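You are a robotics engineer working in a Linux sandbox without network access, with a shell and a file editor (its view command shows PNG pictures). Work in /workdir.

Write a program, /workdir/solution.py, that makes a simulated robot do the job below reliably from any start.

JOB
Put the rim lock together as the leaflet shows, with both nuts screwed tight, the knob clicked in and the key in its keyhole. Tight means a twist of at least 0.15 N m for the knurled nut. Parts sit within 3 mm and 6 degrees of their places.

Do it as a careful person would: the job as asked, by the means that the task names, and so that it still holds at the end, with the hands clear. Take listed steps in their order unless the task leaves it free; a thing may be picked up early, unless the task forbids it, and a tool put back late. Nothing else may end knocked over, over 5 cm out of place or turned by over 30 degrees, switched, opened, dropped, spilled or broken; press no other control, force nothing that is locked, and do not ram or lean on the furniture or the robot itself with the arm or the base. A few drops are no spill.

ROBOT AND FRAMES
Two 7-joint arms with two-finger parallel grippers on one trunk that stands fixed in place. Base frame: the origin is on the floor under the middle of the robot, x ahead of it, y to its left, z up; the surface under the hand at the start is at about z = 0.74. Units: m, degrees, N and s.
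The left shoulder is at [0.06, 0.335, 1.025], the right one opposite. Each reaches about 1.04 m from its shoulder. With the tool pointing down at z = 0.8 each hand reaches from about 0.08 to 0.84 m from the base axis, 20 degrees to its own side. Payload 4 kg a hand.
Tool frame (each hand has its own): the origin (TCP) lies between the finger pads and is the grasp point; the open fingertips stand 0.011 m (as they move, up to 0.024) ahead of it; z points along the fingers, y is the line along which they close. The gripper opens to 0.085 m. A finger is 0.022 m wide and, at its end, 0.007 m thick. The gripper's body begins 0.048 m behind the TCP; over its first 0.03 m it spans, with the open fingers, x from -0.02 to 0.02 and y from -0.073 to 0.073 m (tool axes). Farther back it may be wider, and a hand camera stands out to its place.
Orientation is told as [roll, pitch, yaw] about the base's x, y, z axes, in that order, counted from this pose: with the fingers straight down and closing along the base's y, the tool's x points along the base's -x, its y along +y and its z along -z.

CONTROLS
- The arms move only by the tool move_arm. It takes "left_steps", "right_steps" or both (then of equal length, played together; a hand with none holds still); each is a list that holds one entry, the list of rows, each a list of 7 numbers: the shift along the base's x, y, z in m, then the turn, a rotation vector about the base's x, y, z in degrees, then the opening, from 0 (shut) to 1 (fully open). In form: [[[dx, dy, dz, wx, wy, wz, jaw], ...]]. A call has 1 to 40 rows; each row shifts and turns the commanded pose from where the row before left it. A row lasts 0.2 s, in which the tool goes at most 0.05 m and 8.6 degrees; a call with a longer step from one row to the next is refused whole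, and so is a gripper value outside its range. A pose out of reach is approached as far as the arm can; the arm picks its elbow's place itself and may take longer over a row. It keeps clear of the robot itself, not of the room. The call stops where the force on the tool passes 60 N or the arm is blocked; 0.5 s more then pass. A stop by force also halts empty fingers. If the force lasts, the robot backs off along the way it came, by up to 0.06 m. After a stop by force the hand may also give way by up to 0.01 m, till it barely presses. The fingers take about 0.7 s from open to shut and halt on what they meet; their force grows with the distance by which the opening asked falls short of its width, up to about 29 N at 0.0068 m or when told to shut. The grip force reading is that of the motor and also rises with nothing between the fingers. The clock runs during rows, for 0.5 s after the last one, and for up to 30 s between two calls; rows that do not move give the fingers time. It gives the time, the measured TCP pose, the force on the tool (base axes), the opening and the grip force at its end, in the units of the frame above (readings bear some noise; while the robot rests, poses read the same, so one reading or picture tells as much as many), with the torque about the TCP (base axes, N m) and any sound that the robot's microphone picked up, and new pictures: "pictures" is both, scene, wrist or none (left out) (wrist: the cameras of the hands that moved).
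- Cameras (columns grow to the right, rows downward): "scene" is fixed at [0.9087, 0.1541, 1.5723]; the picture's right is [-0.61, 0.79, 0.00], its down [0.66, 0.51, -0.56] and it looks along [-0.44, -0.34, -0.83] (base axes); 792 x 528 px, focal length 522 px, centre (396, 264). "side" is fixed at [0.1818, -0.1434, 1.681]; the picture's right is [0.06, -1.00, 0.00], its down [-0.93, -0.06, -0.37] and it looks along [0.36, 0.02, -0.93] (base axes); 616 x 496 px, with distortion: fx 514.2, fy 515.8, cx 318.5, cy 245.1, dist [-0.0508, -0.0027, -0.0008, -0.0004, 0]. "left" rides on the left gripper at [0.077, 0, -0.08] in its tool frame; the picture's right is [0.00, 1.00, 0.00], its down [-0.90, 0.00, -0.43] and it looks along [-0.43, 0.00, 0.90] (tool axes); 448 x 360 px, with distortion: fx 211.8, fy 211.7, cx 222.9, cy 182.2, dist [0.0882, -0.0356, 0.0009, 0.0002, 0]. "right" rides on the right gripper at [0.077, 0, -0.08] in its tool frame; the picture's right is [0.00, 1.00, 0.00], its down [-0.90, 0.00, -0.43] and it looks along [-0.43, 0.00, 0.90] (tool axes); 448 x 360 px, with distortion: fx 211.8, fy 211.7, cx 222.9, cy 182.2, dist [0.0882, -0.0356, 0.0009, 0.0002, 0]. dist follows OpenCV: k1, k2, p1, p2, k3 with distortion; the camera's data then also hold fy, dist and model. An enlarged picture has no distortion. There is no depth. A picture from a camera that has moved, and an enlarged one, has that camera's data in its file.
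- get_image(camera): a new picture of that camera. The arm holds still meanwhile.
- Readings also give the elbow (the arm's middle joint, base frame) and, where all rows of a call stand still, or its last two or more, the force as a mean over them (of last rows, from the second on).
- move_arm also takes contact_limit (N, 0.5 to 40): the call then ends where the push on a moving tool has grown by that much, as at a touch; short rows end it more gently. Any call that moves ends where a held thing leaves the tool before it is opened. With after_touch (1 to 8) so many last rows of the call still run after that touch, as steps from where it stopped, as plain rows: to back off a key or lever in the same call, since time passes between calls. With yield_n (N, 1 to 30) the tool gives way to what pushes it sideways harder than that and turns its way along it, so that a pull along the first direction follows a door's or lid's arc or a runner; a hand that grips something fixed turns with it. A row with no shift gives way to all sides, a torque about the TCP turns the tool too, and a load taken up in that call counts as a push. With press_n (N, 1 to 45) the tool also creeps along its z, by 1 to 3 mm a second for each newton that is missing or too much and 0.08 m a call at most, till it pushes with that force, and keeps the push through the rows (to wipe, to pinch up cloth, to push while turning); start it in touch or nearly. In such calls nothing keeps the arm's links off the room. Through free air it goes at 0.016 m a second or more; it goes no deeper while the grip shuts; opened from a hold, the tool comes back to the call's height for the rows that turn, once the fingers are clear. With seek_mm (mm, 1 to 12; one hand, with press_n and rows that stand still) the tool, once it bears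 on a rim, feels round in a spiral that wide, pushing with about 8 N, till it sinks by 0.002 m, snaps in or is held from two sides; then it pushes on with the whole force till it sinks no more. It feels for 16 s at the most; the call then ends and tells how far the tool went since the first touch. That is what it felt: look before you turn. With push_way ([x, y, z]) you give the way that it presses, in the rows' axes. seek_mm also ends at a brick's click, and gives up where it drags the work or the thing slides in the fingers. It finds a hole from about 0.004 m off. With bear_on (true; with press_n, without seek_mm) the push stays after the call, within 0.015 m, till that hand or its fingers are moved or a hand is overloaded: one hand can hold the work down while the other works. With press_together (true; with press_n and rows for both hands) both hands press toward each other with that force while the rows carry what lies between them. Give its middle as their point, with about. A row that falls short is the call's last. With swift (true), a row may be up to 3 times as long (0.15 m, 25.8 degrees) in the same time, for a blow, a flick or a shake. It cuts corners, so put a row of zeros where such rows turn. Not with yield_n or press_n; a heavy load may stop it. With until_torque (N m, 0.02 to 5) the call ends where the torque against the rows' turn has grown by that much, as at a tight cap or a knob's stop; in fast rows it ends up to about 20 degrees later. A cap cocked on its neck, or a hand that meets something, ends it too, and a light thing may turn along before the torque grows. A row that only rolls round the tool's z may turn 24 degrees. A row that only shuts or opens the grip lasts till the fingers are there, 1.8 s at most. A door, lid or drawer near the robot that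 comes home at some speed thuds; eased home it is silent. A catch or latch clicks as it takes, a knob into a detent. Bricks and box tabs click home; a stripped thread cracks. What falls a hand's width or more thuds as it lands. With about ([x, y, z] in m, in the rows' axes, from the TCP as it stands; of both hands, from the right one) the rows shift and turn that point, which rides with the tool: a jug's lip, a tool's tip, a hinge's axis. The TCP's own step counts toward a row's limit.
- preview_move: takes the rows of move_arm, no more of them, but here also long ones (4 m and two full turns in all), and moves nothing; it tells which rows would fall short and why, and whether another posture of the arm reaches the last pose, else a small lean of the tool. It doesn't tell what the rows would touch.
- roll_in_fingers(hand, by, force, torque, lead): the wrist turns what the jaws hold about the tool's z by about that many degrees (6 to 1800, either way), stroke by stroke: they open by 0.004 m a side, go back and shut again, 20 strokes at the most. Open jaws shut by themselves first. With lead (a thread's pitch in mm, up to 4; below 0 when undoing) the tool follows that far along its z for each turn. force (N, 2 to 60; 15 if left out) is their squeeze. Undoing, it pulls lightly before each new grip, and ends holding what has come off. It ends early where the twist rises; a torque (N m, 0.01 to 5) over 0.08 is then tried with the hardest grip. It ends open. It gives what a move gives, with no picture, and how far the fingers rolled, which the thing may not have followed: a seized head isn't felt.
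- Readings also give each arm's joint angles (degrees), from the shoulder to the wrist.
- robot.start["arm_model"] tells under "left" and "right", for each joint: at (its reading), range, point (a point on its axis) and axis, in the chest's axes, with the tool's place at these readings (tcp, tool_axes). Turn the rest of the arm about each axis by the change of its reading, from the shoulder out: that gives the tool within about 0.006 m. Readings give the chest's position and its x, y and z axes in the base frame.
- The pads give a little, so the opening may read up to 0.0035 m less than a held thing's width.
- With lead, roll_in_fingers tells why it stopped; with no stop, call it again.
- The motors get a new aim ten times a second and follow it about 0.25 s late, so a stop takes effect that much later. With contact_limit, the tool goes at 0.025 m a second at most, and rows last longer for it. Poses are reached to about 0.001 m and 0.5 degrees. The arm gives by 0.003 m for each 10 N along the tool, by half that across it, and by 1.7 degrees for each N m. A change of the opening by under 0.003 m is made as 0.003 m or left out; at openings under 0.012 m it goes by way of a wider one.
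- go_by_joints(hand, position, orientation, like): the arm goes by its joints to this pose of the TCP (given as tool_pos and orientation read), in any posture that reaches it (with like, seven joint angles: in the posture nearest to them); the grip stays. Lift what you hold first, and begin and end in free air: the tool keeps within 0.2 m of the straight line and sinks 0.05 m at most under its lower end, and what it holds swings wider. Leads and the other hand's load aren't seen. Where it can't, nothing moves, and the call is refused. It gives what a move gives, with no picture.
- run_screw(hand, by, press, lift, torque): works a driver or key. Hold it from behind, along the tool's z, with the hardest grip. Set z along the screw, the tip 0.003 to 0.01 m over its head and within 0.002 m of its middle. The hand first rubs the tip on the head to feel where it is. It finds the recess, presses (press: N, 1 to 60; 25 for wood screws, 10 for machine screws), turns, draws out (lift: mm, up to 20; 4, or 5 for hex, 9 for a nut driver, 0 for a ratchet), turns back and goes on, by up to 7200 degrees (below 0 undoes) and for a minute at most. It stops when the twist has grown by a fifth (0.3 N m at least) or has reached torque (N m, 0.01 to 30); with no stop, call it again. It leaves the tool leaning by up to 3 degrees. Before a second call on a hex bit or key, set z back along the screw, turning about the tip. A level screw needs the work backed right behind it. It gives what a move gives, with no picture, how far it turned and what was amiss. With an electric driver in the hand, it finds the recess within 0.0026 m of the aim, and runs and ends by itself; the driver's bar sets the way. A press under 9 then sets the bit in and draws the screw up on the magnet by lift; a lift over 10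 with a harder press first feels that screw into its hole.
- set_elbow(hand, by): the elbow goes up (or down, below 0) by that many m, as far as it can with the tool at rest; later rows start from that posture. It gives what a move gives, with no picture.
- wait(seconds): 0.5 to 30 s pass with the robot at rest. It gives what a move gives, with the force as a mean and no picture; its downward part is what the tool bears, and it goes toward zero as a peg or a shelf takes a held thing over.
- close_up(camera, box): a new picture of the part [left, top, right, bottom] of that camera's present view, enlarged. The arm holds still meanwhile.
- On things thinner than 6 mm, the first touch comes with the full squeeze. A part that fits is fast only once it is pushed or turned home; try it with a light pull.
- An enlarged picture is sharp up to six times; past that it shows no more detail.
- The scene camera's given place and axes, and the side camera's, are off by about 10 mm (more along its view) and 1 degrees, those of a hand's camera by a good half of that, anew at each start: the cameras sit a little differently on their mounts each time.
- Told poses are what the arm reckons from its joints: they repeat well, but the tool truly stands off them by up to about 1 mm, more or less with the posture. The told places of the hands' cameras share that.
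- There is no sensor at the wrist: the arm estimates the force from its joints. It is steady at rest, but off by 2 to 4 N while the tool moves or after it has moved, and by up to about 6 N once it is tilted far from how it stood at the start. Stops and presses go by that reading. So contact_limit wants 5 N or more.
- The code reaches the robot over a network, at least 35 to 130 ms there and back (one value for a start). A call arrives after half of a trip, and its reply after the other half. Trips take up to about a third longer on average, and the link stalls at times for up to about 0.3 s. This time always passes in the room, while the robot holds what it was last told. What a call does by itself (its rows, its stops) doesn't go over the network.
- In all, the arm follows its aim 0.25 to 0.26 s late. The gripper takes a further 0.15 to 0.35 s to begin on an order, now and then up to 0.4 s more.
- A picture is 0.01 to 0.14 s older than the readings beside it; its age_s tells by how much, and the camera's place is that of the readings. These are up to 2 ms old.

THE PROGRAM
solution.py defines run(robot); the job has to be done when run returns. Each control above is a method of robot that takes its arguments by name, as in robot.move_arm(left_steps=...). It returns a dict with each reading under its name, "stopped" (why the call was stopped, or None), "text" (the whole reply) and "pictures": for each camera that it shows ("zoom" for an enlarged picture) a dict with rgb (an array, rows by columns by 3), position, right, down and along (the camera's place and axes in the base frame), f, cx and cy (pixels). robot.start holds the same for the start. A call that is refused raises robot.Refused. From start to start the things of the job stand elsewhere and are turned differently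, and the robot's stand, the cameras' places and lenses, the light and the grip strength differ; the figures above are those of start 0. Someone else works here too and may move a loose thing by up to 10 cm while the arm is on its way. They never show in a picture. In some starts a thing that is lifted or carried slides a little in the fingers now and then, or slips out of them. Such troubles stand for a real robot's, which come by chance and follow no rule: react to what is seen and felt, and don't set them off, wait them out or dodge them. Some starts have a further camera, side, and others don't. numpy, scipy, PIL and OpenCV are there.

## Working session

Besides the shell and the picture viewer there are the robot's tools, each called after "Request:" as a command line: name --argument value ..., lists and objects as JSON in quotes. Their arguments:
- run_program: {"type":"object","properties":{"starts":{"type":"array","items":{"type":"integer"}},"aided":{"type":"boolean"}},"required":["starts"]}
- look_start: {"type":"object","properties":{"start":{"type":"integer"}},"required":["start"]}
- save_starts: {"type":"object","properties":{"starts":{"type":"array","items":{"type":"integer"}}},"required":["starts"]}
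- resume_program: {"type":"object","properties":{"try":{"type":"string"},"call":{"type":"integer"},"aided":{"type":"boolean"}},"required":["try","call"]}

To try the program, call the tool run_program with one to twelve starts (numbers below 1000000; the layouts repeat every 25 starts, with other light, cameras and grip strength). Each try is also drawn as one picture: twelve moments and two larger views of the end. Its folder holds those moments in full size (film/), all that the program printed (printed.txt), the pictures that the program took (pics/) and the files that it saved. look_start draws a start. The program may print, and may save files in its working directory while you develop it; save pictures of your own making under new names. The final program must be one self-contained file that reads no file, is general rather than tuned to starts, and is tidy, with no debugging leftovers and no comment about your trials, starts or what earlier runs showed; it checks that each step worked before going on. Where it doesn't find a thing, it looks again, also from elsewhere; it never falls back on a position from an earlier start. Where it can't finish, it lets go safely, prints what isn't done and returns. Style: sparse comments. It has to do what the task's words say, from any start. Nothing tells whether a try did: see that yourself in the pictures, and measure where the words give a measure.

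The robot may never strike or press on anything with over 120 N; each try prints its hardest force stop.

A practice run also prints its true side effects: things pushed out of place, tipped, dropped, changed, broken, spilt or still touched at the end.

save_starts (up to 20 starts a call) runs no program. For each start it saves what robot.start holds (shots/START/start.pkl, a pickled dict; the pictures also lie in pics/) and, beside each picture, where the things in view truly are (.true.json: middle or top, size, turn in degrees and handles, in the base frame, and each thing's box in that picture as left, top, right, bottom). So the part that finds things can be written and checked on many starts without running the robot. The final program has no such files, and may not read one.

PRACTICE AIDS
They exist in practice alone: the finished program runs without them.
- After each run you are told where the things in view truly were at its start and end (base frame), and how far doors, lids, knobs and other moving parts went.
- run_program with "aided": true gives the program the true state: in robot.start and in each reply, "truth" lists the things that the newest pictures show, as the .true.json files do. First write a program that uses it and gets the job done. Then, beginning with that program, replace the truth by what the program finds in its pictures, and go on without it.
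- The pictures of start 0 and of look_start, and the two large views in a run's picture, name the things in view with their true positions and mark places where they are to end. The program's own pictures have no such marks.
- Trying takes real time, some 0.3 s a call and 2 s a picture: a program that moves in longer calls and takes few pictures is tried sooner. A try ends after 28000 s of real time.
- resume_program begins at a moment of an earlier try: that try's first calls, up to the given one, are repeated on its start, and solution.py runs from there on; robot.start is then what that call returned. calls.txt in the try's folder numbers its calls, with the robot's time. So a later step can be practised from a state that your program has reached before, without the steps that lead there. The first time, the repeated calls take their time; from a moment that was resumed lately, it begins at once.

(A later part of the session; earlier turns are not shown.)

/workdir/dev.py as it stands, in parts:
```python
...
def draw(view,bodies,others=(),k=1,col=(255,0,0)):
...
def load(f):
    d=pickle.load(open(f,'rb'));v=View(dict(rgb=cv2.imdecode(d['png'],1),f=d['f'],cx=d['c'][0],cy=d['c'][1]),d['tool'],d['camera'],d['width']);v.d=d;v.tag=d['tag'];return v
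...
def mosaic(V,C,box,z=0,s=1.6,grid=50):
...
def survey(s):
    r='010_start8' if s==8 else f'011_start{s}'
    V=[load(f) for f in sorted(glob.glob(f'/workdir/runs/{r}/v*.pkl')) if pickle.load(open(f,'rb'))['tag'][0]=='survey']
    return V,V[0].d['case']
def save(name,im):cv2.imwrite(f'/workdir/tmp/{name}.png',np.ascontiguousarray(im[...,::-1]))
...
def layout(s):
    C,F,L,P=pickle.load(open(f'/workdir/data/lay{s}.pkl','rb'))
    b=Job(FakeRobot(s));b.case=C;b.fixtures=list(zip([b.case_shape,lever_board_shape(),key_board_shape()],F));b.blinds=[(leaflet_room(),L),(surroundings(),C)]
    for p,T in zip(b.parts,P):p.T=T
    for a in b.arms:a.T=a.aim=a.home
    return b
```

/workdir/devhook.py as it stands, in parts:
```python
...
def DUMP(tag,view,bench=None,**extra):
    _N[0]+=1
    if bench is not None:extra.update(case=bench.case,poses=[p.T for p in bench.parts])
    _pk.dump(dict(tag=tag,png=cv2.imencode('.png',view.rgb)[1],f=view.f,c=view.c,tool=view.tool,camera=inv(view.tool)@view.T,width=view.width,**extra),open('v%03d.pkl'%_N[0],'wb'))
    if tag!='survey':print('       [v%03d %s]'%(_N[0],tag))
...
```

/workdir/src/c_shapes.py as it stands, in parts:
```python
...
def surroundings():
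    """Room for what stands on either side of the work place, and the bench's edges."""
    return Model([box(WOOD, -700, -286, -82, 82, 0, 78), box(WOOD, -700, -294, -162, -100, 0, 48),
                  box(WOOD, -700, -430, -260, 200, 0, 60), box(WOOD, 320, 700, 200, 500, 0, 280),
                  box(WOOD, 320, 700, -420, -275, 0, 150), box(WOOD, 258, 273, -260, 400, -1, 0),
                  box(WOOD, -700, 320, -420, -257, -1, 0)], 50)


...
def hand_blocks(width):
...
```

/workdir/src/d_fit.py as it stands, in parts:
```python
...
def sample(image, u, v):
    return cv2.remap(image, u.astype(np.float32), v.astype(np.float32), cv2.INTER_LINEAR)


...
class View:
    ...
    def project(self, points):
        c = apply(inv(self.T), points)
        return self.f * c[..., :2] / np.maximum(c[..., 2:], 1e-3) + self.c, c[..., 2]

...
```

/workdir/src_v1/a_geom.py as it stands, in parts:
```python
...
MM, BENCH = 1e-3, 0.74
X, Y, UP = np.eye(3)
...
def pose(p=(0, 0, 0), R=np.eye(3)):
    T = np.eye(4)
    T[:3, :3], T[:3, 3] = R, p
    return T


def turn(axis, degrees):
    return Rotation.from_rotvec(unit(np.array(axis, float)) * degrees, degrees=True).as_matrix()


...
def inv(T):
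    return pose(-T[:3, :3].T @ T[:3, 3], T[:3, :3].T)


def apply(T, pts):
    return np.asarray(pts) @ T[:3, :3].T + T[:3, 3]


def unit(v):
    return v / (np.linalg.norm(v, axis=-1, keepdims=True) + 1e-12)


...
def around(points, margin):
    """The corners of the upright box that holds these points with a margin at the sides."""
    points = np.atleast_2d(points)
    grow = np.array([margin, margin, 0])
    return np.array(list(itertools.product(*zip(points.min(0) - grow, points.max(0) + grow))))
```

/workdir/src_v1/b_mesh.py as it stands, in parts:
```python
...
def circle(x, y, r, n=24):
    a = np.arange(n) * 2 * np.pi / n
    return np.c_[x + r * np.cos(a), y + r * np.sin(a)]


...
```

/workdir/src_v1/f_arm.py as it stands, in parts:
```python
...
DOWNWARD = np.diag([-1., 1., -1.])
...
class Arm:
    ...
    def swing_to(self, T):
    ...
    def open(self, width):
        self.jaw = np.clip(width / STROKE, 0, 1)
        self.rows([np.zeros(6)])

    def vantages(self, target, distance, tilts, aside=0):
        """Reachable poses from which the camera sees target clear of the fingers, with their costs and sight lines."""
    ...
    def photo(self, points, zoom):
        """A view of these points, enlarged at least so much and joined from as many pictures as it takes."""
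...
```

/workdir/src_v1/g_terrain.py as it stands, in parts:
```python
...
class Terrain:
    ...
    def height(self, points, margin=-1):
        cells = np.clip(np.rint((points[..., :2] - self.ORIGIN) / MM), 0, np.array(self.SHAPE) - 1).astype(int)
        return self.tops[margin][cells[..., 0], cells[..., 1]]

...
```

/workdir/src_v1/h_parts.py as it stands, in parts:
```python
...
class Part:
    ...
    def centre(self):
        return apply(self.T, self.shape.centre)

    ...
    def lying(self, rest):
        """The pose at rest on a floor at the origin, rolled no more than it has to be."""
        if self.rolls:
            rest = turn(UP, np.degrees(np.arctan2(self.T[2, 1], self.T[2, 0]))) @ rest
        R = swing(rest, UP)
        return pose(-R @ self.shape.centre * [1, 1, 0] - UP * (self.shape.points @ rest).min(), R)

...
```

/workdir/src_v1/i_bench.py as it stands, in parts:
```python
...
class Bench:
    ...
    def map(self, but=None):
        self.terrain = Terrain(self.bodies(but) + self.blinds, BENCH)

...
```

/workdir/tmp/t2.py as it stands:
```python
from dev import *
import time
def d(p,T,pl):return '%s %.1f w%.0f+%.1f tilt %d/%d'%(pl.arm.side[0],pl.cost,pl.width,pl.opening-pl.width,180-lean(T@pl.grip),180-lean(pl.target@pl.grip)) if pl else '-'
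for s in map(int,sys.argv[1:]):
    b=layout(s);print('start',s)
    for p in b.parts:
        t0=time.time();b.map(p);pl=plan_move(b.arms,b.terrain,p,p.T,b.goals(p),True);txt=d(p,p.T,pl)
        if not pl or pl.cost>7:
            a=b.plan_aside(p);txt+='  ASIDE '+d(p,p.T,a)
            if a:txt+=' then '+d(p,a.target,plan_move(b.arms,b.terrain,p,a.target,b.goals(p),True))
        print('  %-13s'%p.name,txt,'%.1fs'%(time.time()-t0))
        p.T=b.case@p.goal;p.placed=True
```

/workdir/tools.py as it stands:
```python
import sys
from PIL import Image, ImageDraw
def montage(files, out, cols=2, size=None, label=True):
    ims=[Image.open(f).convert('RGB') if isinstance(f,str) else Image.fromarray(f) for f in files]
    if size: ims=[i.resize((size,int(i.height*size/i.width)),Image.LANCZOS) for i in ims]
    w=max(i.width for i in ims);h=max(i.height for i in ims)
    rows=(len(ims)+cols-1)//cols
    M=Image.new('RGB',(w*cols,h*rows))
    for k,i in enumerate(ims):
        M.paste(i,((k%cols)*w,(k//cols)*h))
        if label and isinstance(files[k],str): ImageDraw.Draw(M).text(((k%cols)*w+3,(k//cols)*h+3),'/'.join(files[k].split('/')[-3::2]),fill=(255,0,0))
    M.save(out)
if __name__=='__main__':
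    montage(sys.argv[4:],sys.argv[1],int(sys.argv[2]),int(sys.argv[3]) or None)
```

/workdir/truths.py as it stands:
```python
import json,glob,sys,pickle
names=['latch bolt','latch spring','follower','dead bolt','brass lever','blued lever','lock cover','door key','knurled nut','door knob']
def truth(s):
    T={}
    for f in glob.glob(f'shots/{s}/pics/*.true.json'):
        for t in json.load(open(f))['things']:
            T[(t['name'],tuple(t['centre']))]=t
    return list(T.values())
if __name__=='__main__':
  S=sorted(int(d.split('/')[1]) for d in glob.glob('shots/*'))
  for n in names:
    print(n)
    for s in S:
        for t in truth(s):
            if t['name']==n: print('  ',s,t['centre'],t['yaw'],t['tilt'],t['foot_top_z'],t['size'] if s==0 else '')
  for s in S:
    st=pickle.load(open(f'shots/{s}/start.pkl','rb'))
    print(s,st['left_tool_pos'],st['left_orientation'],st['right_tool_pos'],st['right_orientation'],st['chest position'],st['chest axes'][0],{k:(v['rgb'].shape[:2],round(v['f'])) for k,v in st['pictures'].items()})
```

```bash
cd /workdir && export OMP_NUM_THREADS=1 OPENBLAS_NUM_THREADS=1 && (./py tmp/t2.py 0 1 2 3 4 5 > tmp/o1 2>&1 &) ; ./py tmp/t2.py 6 7 8 9 10 11 > tmp/o2 2>&1; sleep 8; cat tmp/o1 tmp/o2 | cut -c1-150
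```

```text
start 0
  latch spring  r 1.8 w10+9.0 tilt 10/10 0.2s
  latch bolt    r 1.8 w8+9.0 tilt 8/9 0.1s
  follower      r 0.4 w18+9.0 tilt 1/0 0.1s
  dead bolt     r 3.2 w20+9.0 tilt 1/0 0.2s
  brass lever   r 3.1 w20+9.0 tilt 0/0 0.1s
  blued lever   r 2.5 w20+9.0 tilt 0/0 0.1s
  lock cover    r 0.3 w26+9.0 tilt 0/0 0.1s
  knurled nut   r 0.6 w25+9.0 tilt 9/0 0.1s
  knurled nut   r 0.3 w25+9.0 tilt 2/0 0.1s
  door knob     l 4.3 w44+9.0 tilt 36/35 0.1s
  door key      r 0.9 w4+9.0 tilt 13/8 0.1s
start 1
  latch spring  -  ASIDE - 0.9s
  latch bolt    l 2.1 w8+9.0 tilt 8/9 0.1s
  follower      l 0.5 w18+9.0 tilt 2/0 0.1s
  dead bolt     -  ASIDE r 6.6 w22+6.0 tilt 18/17 then l 3.2 w20+9.0 tilt 0/0 0.5s
  brass lever   l 3.2 w20+9.0 tilt 0/0 0.1s
  blued lever   l 2.6 w20+9.0 tilt 0/0 0.1s
  lock cover    l 0.4 w26+9.0 tilt 0/0 0.1s
  knurled nut   -  ASIDE r 2.2 w25+9.0 tilt 15/17 then l 0.3 w25+9.0 tilt 0/0 0.4s
  knurled nut   -  ASIDE l 1.2 w25+9.0 tilt 10/8 then r 0.3 w25+9.0 tilt 0/0 0.4s
  door knob     -  ASIDE - 0.6s
  door key      r 0.9 w4+9.0 tilt 13/8 0.0s
start 2
  latch spring  r 5.0 w10+3.5 tilt 16/18 0.5s
  latch bolt    l 1.8 w8+9.0 tilt 9/9 0.1s
  follower      r 0.4 w18+9.0 tilt 1/0 0.1s
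  dead bolt     r 3.3 w20+9.0 tilt 9/8 0.2s
  brass lever   r 3.1 w20+9.0 tilt 0/0 0.2s
  blued lever   r 2.6 w20+9.0 tilt 1/0 0.2s
  lock cover    l 0.6 w26+9.0 tilt 0/0 0.1s
  knurled nut   r 1.4 w25+9.0 tilt 0/0 0.3s
  knurled nut   r 0.3 w25+9.0 tilt 1/0 0.1s
  door knob     l 8.1 w44+9.0 tilt 28/45  ASIDE r 0.3 w44+9.0 tilt 0/0 then l 4.4 w44+9.0 tilt 35/35 0.2s
  door key      r 0.9 w4+9.0 tilt 13/8 0.1s
start 3
  latch spring  l 1.8 w10+9.0 tilt 9/10 0.1s
  latch bolt    r 4.5 w8+3.5 tilt 0/0 0.3s
  follower      l 1.2 w18+9.0 tilt 8/8 0.1s
  dead bolt     l 3.4 w20+9.0 tilt 8/8 0.1s
  brass lever   l 3.1 w20+9.0 tilt 0/0 0.1s
  blued lever   l 2.5 w20+9.0 tilt 0/0 0.1s
  lock cover    r 0.5 w26+9.0 tilt 0/0 0.1s
  knurled nut   r 0.7 w25+9.0 tilt 1/0 0.1s
  knurled nut   r 0.3 w25+9.0 tilt 1/0 0.1s
  door knob     r 7.8 w44+9.0 tilt 38/35  ASIDE l 0.8 w44+9.0 tilt 8/9 then l 4.6 w44+9.0 tilt 35/36 0.1s
  door key      r 0.9 w4+9.0 tilt 13/8 0.0s
start 4
  latch spring  -  ASIDE - 1.4s
  latch bolt    r 1.4 w8+9.0 tilt 9/9 0.1s
  follower      l 0.6 w18+9.0 tilt 2/0 0.1s
  dead bolt     r 3.3 w20+9.0 tilt 0/0 0.2s
  brass lever   l 2.5 w20+9.0 tilt 0/0 0.2s
  blued lever   r 2.5 w20+9.0 tilt 0/0 0.2s
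  lock cover    l 0.5 w26+9.0 tilt 0/0 0.1s
  knurled nut   r 0.3 w25+9.0 tilt 1/0 0.2s
  knurled nut   r 0.6 w25+9.0 tilt 6/0 0.1s
  door knob     r 5.2 w44+6.0 tilt 27/45 0.1s
  door key      r 1.0 w4+9.0 tilt 14/8 0.1s
start 5
  latch spring  l 3.0 w10+9.0 tilt 18/18 0.2s
  latch bolt    l 1.9 w8+9.0 tilt 1/0 0.1s
  follower      -  ASIDE - 0.5s
  dead bolt     -  ASIDE l 1.8 w22+9.0 tilt 0/0 then l 3.0 w20+9.0 tilt 0/0 0.6s
  brass lever   l 4.7 w20+9.0 tilt 17/17 0.1s
  blued lever   l 3.5 w20+9.0 tilt 17/17 0.2s
  lock cover    l 0.6 w26+9.0 tilt 9/9 0.1s
  knurled nut   l 2.4 w25+9.0 tilt 1/0 0.3s
  knurled nut   r 0.5 w25+9.0 tilt 0/0 0.2s
  door knob     l 0.3 w44+9.0 tilt 0/0 0.2s
  door key      r 1.0 w4+9.0 tilt 14/8 0.1s
start 6
  latch spring  l 1.0 w10+9.0 tilt 1/0 0.2s
  latch bolt    r 3.0 w8+6.0 tilt 10/9 0.1s
  follower      r 0.6 w18+9.0 tilt 1/0 0.1s
  dead bolt     l 3.2 w20+9.0 tilt 0/0 0.2s
  brass lever   l 3.2 w20+9.0 tilt 1/0 0.1s
  blued lever   l 2.6 w20+9.0 tilt 1/0 0.1s
  lock cover    l 0.8 w26+9.0 tilt 0/0 0.1s
  knurled nut   l 0.5 w25+9.0 tilt 1/0 0.2s
  knurled nut   l 0.5 w25+9.0 tilt 1/0 0.1s
  door knob     -  ASIDE r 1.5 w44+9.0 tilt 18/18 then r 4.9 w44+9.0 tilt 35/36 0.2s
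  door key      r 0.9 w4+9.0 tilt 13/8 0.1s
start 7
  latch spring  l 1.8 w10+6.0 tilt 1/0 0.1s
  latch bolt    l 1.9 w8+9.0 tilt 8/8 0.1s
  follower      l 1.6 w18+9.0 tilt 18/17 0.1s
  dead bolt     r 3.3 w20+9.0 tilt 0/0 0.1s
  brass lever   l 3.2 w20+9.0 tilt 0/0 0.1s
  blued lever   l 2.6 w20+9.0 tilt 0/0 0.1s
  lock cover    l 0.5 w26+9.0 tilt 0/0 0.0s
  knurled nut   l 0.6 w25+9.0 tilt 8/0 0.1s
  knurled nut   r 1.9 w25+9.0 tilt 0/0 0.2s
  door knob     r 6.7 w44+6.0 tilt 18/54 0.1s
  door key      r 0.9 w4+9.0 tilt 13/9 0.0s
start 8
  latch spring  r 2.3 w10+9.0 tilt 0/4 0.1s
  latch bolt    r 2.3 w8+9.0 tilt 9/9 0.1s
  follower      r 0.6 w18+9.0 tilt 0/0 0.1s
  dead bolt     r 3.1 w20+9.0 tilt 0/0 0.1s
  brass lever   r 3.7 w20+9.0 tilt 8/8 0.1s
  blued lever   r 4.0 w20+9.0 tilt 17/17 0.1s
  lock cover    r 0.6 w26+9.0 tilt 9/9 0.1s
  knurled nut   r 0.5 w25+9.0 tilt 2/0 0.2s
  knurled nut   -  ASIDE r 1.2 w25+9.0 tilt 8/8 then r 0.3 w25+9.0 tilt 0/0 0.4s
  door knob     l 4.3 w44+9.0 tilt 37/36 0.1s
  door key      r 1.1 w4+9.0 tilt 13/8 0.1s
start 9
  latch spring  l 9.3 w10+6.0 tilt 29/27  ASIDE r 12.0 w10+6.0 tilt 45/45 then - 16.1s
  latch bolt    r 1.8 w8+9.0 tilt 8/8 0.1s
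  follower      r 1.4 w18+9.0 tilt 18/17 0.1s
  dead bolt     r 3.1 w20+9.0 tilt 2/0 0.1s
  brass lever   r 3.4 w20+9.0 tilt 8/9 0.1s
  blued lever   l 3.3 w20+9.0 tilt 9/8 0.1s
  lock cover    r 0.5 w26+9.0 tilt 0/0 0.0s
  knurled nut   -  ASIDE r 0.7 w25+9.0 tilt 7/8 then r 0.3 w25+9.0 tilt 0/0 0.3s
  knurled nut   r 2.3 w25+9.0 tilt 2/0 0.2s
  door knob     -  ASIDE - 1.1s
  door key      r 0.9 w4+9.0 tilt 13/9 0.0s
start 10
  latch spring  -  ASIDE - 1.4s
  latch bolt    r 4.1 w8+9.0 tilt 7/8 0.1s
  follower      l 2.9 w18+9.0 tilt 17/17 0.1s
  dead bolt     r 3.2 w20+9.0 tilt 1/0 0.2s
  brass lever   l 3.2 w20+9.0 tilt 0/0 0.2s
  blued lever   l 2.6 w20+9.0 tilt 0/0 0.1s
  lock cover    l 0.4 w26+9.0 tilt 0/0 0.1s
  knurled nut   l 0.3 w25+9.0 tilt 1/0 0.1s
  knurled nut   r 0.3 w25+9.0 tilt 0/0 0.1s
  door knob     -  ASIDE l 6.6 w44+9.0 tilt 16/17 then r 4.8 w44+9.0 tilt 35/36 0.3s
  door key      r 0.9 w4+9.0 tilt 13/9 0.1s
start 11
  latch spring  -  ASIDE - 1.7s
  latch bolt    l 2.0 w8+9.0 tilt 8/9 0.1s
  follower      l 0.5 w18+9.0 tilt 0/0 0.1s
  dead bolt     r 3.2 w20+9.0 tilt 2/0 0.1s
  brass lever   r 2.5 w20+9.0 tilt 0/0 0.2s
  blued lever   r 2.5 w20+9.0 tilt 1/0 0.2s
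  lock cover    r 0.3 w26+9.0 tilt 0/0 0.1s
  knurled nut   l 0.3 w25+9.0 tilt 2/0 0.1s
  knurled nut   r 1.0 w25+9.0 tilt 0/0 0.1s
  door knob     -  ASIDE - 1.2s
  door key      r 0.9 w4+9.0 tilt 13/8 0.1s
```

```bash
cd /workdir && export OMP_NUM_THREADS=1 OPENBLAS_NUM_THREADS=1 && cat > tmp/t3.py <<'E'
from dev import *
I=[]
for s,k in ((1,0),(4,0),(9,0),(10,0),(11,0),(5,2),(1,9),(9,9),(11,9)):
    V,C=survey(s);b=layout(s);p=b.parts[k];c=apply(inv(C),p.centre)*1e3
    u,v=int(c[0]),int(c[1]);bx=(u-110,u+110,v-80,v+80)
    im=mosaic(V,C,bx,z=5,s=2.1,grid=0)[:330,:460]
    b.map(p);U,W=np.meshgrid(np.arange(bx[0],bx[1],1/2.1),np.arange(bx[3],bx[2],-1/2.1))
    h=(b.terrain.height(apply(C,np.dstack([U,W,0*U])*MM),0)-BENCH)[:330,:460]
    e=(np.abs(np.diff(h,axis=0,prepend=h[:1]))>.003)|(np.abs(np.diff(h,axis=1,prepend=h[:,:1]))>.003)
    im[e]=(255,0,0);cv2.putText(im,'%d %s'%(s,c.round(1)),(5,20),0,.6,(0,0,255),2);I.append(im);print(s,p.name,c,(inv(C)@p.T)[:3,2],p.centre)
save('a',np.vstack([np.hstack(I[i:i+3]) for i in (0,3,6)]))
E
./py tmp/t3.py
```

```text
1 latch spring [-256.229  131.78     5.231] [ 0.999  0.002 -0.042] [0.789 0.266 0.745]
4 latch spring [-256.856   42.998    5.205] [ 0.717  0.697 -0.023] [0.601 0.167 0.745]
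9 latch spring [-262.062  -97.759    5.994] [0.773 0.634 0.022] [0.559 0.172 0.746]
10 latch spring [-227.43    90.134    4.667] [ 0.333 -0.943  0.013] [0.75  0.237 0.746]
11 latch spring [96.251 48.721  5.128] [ 0.128  0.991 -0.05 ] [ 0.606 -0.236  0.745]
5 follower [-57.963  84.987   3.857] [-0.042  0.998  0.036] [0.641 0.069 0.744]
1 door knob [ 98.756 -14.202  16.066] [-0.04   0.949  0.314] [ 0.642 -0.089  0.756]
9 door knob [  4.466 -81.778  15.457] [ 0.935 -0.133  0.328] [ 0.575 -0.094  0.755]
11 door knob [-62.543  98.926  13.416] [-0.934 -0.148  0.325] [ 0.656 -0.077  0.753]
```

View /workdir/tmp/a.png

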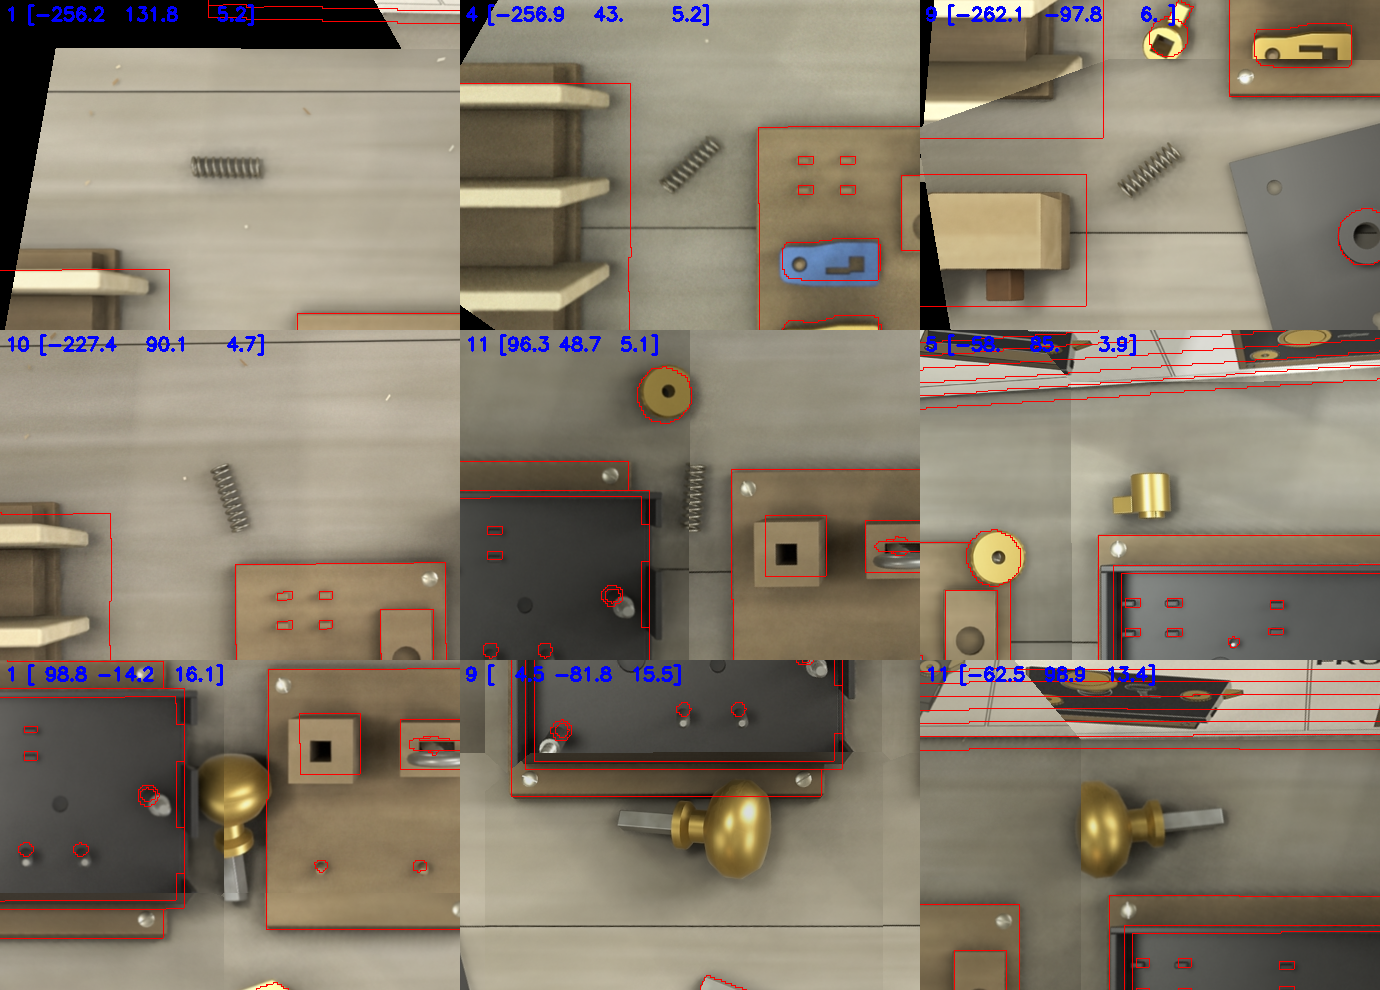

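```bash
cd /workdir && cat > tmp/main.py <<'E'
def run(robot):
    a=Arm(robot,'right');l=Arm(robot,'left');l.swing_to(l.home);a.swing_to(a.home)
    for yaw,widths in (90,(85,45,20,10)),(0,(20,)):
        T=pose([0.5,0.12,0.92],turn(UP,yaw)@DOWNWARD);l.swing_to(T)
        P=apply(T,[0,0,-0.07])
        poses,costs,lines=a.vantages(P,0.36,(70,80,88))
        costs+=60*np.linalg.norm(lines-Y,axis=1)+10*(poses[:,2,0]<0.3)
        k=np.argmin(costs);print(lines[k],costs[k]);a.swing_to(poses[k])
        for w in widths:
            l.open(w)
            v=a.photo(around(apply(T,[[0,0,.03],[0,0,-.2]]),0.11),3.5)
            DUMP('hand',v,L=l.T,w=l.width)
    a.swing_to(a.home);l.swing_to(pose([0.45,0.3,1.05],turn(UP,0)@DOWNWARD))
    C=pose([0.607,-0.14,0.74],turn(UP,-90))
    for u,v in (-330,0),(-330,-130):
        P=apply(C,np.array([u,v,30])*MM)
        for line in (-UP,unit(np.array([1,0,-.8])),unit(np.array([0,1,-.8]))):
            poses,costs,lines=l.vantages(P,0.3,(0,50))
            costs+=60*np.linalg.norm(lines-line,axis=1)+10*(poses[:,2,3]<0.86)
            l.swing_to(poses[np.argmin(costs)]);DUMP('rack',l.photo(around(np.array([P-.03*UP,P+.05*UP]),.1),2.5),C=C)
E
./build devhook.py tmp/main.py
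```

```text
1586 solution.py
```

Request:
run_program --starts '[0]'

```text
start 0: the program ran to its end; ended at 104 s after 99 calls; force stops 0; side effects: none; picture: runs/017_start0/film.png
truly, at the start (base frame, m): latch bolt middle [0.448, -0.353, 0.747], turned 67.0 degrees; latch spring middle [0.717, -0.184, 0.745], turned 94.0 degrees; follower middle [0.512, -0.215, 0.75], turned -131.0 degrees; dead bolt middle [0.42, -0.192, 0.747], turned -15.0 degrees; brass lever middle [0.569, 0.051, 0.759], turned -90.0 degrees; blued lever middle [0.607, 0.051, 0.759], turned -90.0 degrees; lock cover middle [0.429, 0.002, 0.747], turned -94.0 degrees; door key middle [0.633, -0.333, 0.784], turned -90.0 degrees; knurled nut middle [0.492, -0.121, 0.746], turned -84.0 degrees; knurled nut middle [0.731, -0.323, 0.746], turned 116.0 degrees; door knob middle [0.745, 0.007, 0.755], turned -20.0 degrees; door board middle [0.562, 0.22, 0.781], turned -90.0 degrees; door board middle [0.602, 0.22, 0.781], turned -90.0 degrees; oak peg middle [0.47, 0.183, 0.767], turned -90.0 degrees; oak peg middle [0.47, 0.221, 0.767], turned -90.0 degrees; door board middle [0.642, 0.22, 0.781], turned -90.0 degrees
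truly, at the end (base frame, m): latch bolt middle [0.448, -0.353, 0.747], turned 67.0 degrees; latch spring middle [0.717, -0.184, 0.745], turned 94.0 degrees; follower middle [0.512, -0.215, 0.75], turned -131.0 degrees; dead bolt middle [0.42, -0.192, 0.747], turned -15.0 degrees; brass lever middle [0.569, 0.051, 0.759], turned -90.0 degrees; blued lever middle [0.607, 0.051, 0.759], turned -90.0 degrees; lock cover middle [0.429, 0.002, 0.747], turned -94.0 degrees; door key middle [0.633, -0.333, 0.784], turned -90.0 degrees; knurled nut middle [0.492, -0.121, 0.746], turned -84.0 degrees; knurled nut middle [0.731, -0.323, 0.746], turned 116.0 degrees; door knob middle [0.745, 0.007, 0.755], turned -20.0 degrees; oak peg middle [0.47, 0.183, 0.767], turned -90.0 degrees; oak peg middle [0.47, 0.221, 0.767], turned -90.0 degrees; door board middle [0.562, 0.22, 0.781], turned -90.0 degrees; door board middle [0.602, 0.22, 0.781], turned -90.0 degrees; oak peg middle [0.47, 0.259, 0.767], turned -90.0 degrees
[ 0.    1.   -0.03] 3.8608353166577376
       [v001 hand]
       [v002 hand]
       [v003 hand]
       [v004 hand]
[ 0.    1.   -0.03] 2.773357451340032
       [v005 hand]
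       [v006 rack]
       [v007 rack]
       [v008 rack]
       [v009 rack]
       [v010 rack]
       [v011 rack]
```

```bash
cd /workdir && export OMP_NUM_THREADS=1 OPENBLAS_NUM_THREADS=1 && cat > tmp/t3.py <<'E'
from dev import *
I=[]
for i in range(1,6):
    v=load(f'runs/017_start0/v{i:03d}.pkl');L=v.d['L'];w=v.d['w']
    s=2.0;A,Z=np.meshgrid(np.arange(-115,115,1/s),np.arange(-205,35,1/s))
    P=np.dstack([0*A,A,Z] if i<5 else [A,0*A,Z])*MM
    uv,_=v.project(apply(L,P));im=sample(v.rgb,uv[...,0],uv[...,1]);im=(255*(im/255.)**.6).astype('u1')
    for b in sum(hand_blocks(w),[]):
        a0,a1=b[2:4] if i<5 else b[:2]
        cv2.rectangle(im,(int((a0+115)*s),int((b[4]+205)*s)),(int((a1+115)*s),int((b[5]+205)*s)),(255,0,0))
    for z in range(-200,31,20):cv2.putText(im,str(z),(0,int((z+205)*s)+4),0,.35,(0,0,255))
    for a in range(-100,101,20):cv2.putText(im,'|%d'%a,(int((a+115)*s)-1,478),0,.35,(0,0,255))
    I.append(im)
I.append(0*im)
save('a',np.vstack([np.hstack(I[i:i+3]) for i in (0,3)]))
I=[]
for i in range(6,12):
    v=load(f'runs/017_start0/v{i:03d}.pkl');k=min(460/v.size[0],370/v.size[1]);im=draw(v,[(surroundings(),v.d['C'])],(),k)
    S=surroundings();C=v.d['C']
    for so in S.solids[:3]:
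        c=np.array(list(itertools.product(*zip(np.maximum(so[5],[-.45,-1,-1]),so[6]))));uv=v.project(apply(C,c))[0]*k
        for a,b in itertools.combinations(range(8),2):
            if bin(a^b).count('1')==1 and np.abs(uv[[a,b]]).max()<5000:cv2.line(im,tuple(uv[a].astype(int).tolist()),tuple(uv[b].astype(int).tolist()),(255,0,0))
    o=np.zeros((370,460,3),'u1');o[:im.shape[0],:im.shape[1]]=im[:370,:460];I.append(o)
save('b',np.vstack([np.hstack(I[i:i+3]) for i in (0,3)]))
E
./py tmp/t3.py; python3 - <<'E'
from truths import truth
for s in (0,1,5,8):
    for t in truth(s):
        if t['name'] in('door board','oak peg'):print(s,t['name'],t['centre'],t['size'],t['yaw'])
print({t['name'] for s in range(12) for t in truth(s)})
E
```

```text
0 door board [0.562, 0.22, 0.781] [0.132, 0.008, 0.066] -90.0
0 door board [0.602, 0.22, 0.781] [0.132, 0.008, 0.066] -90.0
0 oak peg [0.47, 0.183, 0.767] [0.012, 0.012, 0.044] -90.0
0 oak peg [0.47, 0.221, 0.767] [0.012, 0.012, 0.044] -90.0
0 door board [0.642, 0.22, 0.781] [0.132, 0.008, 0.066] -90.0
1 oak peg [0.52, 0.333, 0.767] [0.012, 0.012, 0.044] -90.0
1 oak peg [0.52, 0.371, 0.767] [0.012, 0.012, 0.044] -90.0
1 oak peg [0.52, 0.409, 0.767] [0.012, 0.012, 0.044] -90.0
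1 door board [0.612, 0.37, 0.781] [0.132, 0.008, 0.066] -90.0
1 door board [0.652, 0.37, 0.781] [0.132, 0.008, 0.066] -90.0
5 oak peg [0.42, 0.333, 0.767] [0.012, 0.012, 0.044] -90.0
5 door board [0.512, 0.37, 0.781] [0.132, 0.008, 0.066] -90.0
5 oak peg [0.42, 0.371, 0.767] [0.012, 0.012, 0.044] -90.0
5 door board [0.552, 0.37, 0.781] [0.132, 0.008, 0.066] -90.0
5 oak peg [0.42, 0.409, 0.767] [0.012, 0.012, 0.044] -90.0
8 oak peg [0.57, 0.183, 0.767] [0.012, 0.012, 0.044] -90.0
8 oak peg [0.57, 0.221, 0.767] [0.012, 0.012, 0.044] -90.0
8 oak peg [0.57, 0.259, 0.767] [0.012, 0.012, 0.044] -90.0
8 door board [0.662, 0.22, 0.781] [0.132, 0.008, 0.066] -90.0
8 door board [0.702, 0.22, 0.781] [0.132, 0.008, 0.066] -90.0
{'latch spring', 'blued lever', 'follower', 'door key', 'latch bolt', 'door knob', 'door board', 'brass lever', 'knurled nut', 'oak peg', 'dead bolt', 'lock cover'}
```

View /workdir/tmp/a.png

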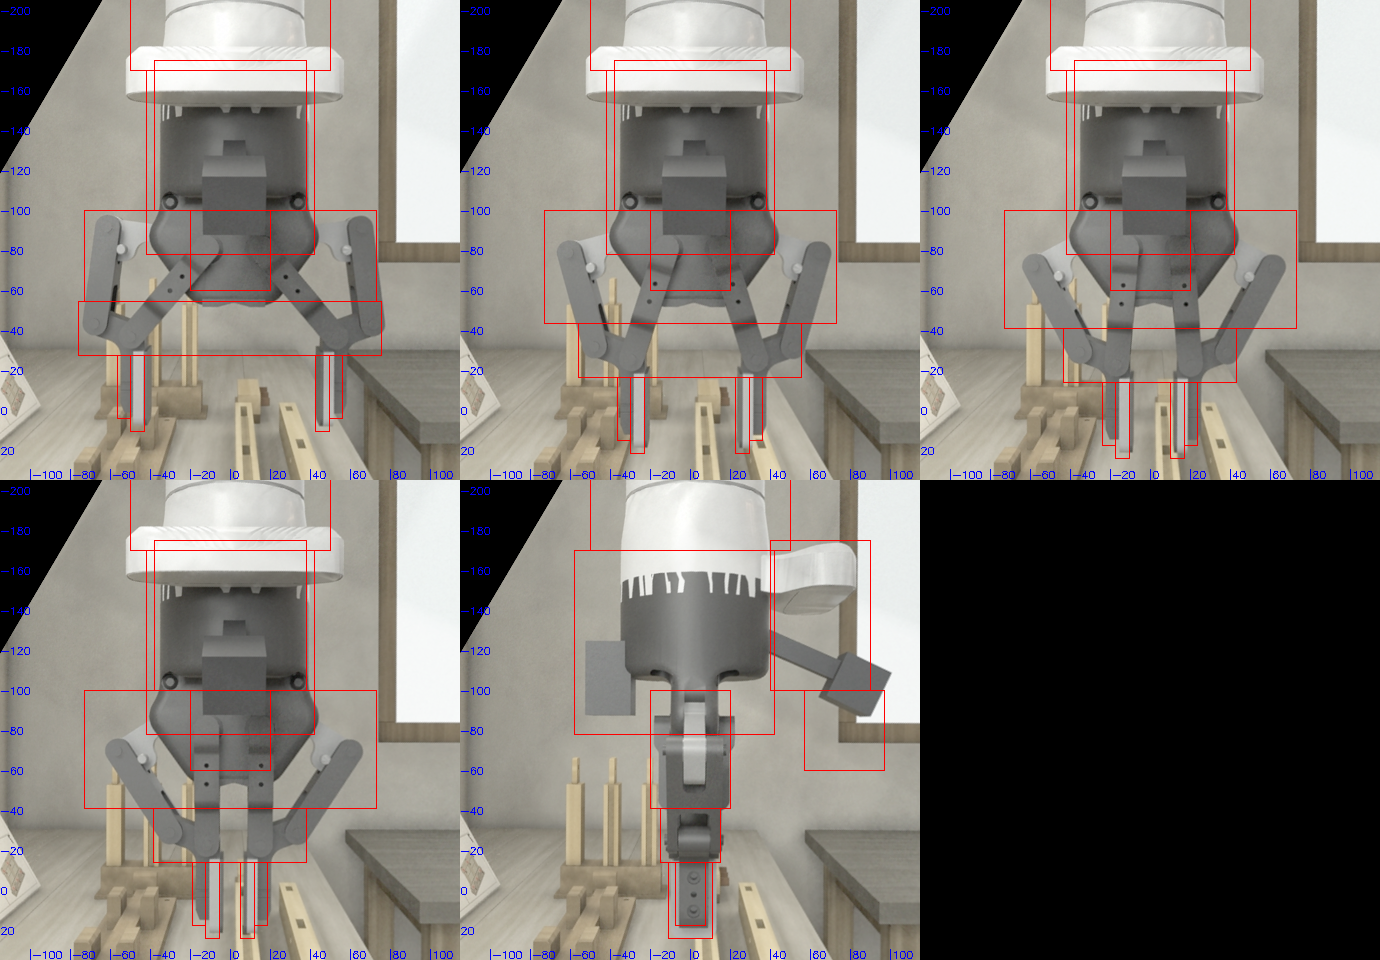

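View /workdir/tmp/b.png

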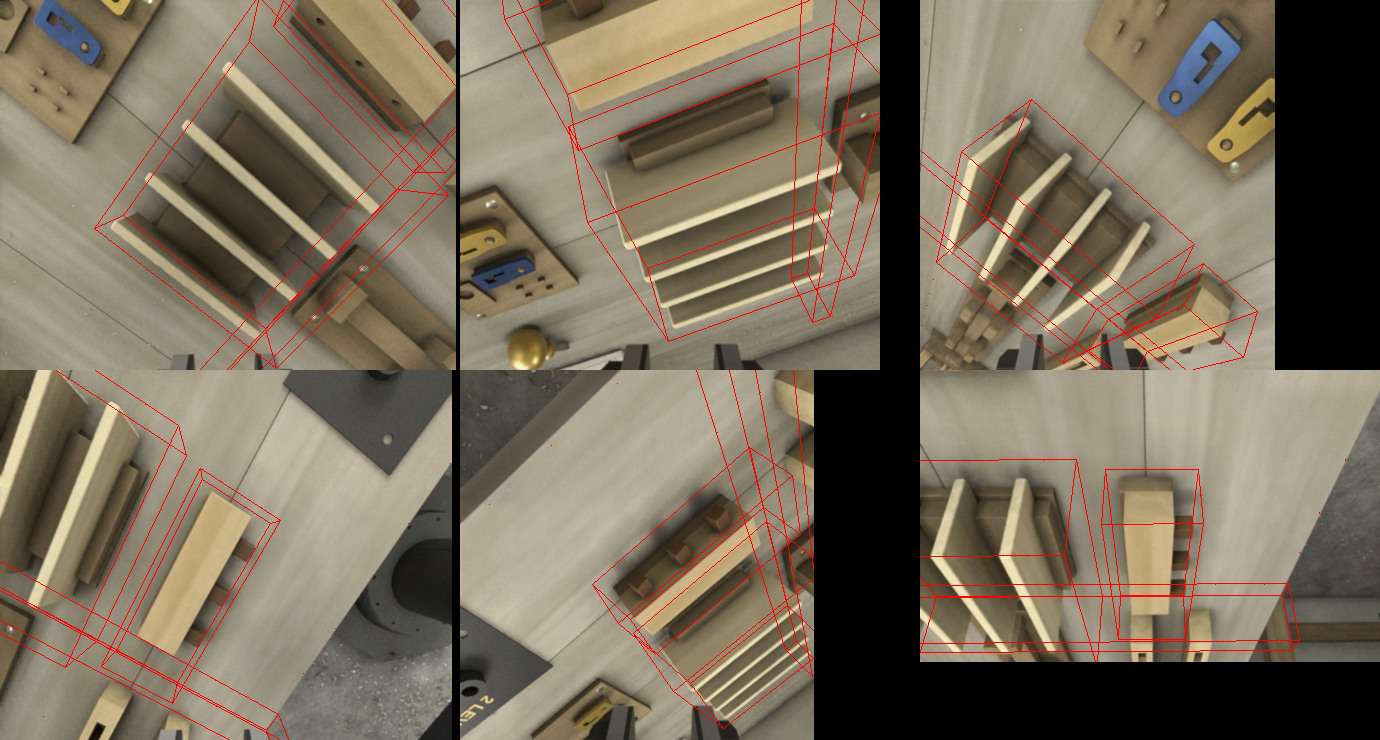

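```bash
cd /workdir && export OMP_NUM_THREADS=1 OPENBLAS_NUM_THREADS=1 && cat > tmp/t3.py <<'E'
from dev import *
im=np.full((900,1400,3),255,'u1');s=1.0
def px(u,v,o):return int(o+350+u),int(400-v)
for k in range(12):
    b=layout(k)
    for p in b.parts:
        c=apply(inv(b.case),p.centre)*1e3
        if 'lever' in p.name or 'key' in p.name:continue
        cv2.putText(im,p.name.split()[-1][0] if 'bolt' not in p.name else p.name[0].upper(),px(c[0],c[1],0),0,.5,(0,0,255) if c[2]<p.lying(p.rests[0])[2,3]*1e3+apply(p.lying(p.rests[0])*[[1,1,1,0]],p.shape.centre)[2]*1e3+3 else (255,0,0))
        cv2.putText(im,p.name.split()[-1][0] if 'bolt' not in p.name else p.name[0].upper(),px(-p.centre[1]*1e3,p.centre[0]*1e3-600,700),0,.5,(0,0,255))
for r in (-82,75,-66,66),(-224.5,-125.5,-62,62),(116,211,-62,62),(-426,-294,-49,79):cv2.rectangle(im,px(r[0],r[2],0),px(r[1],r[3],0),(0,0,0))
for y in 335,-335:cv2.circle(im,px(y,-540,700),726,(0,150,0))
cv2.circle(im,px(0,-600,700),850,(150,150,0))
save('a',im[100:700])
E
./py tmp/t3.py
```

```text
(no output)
```

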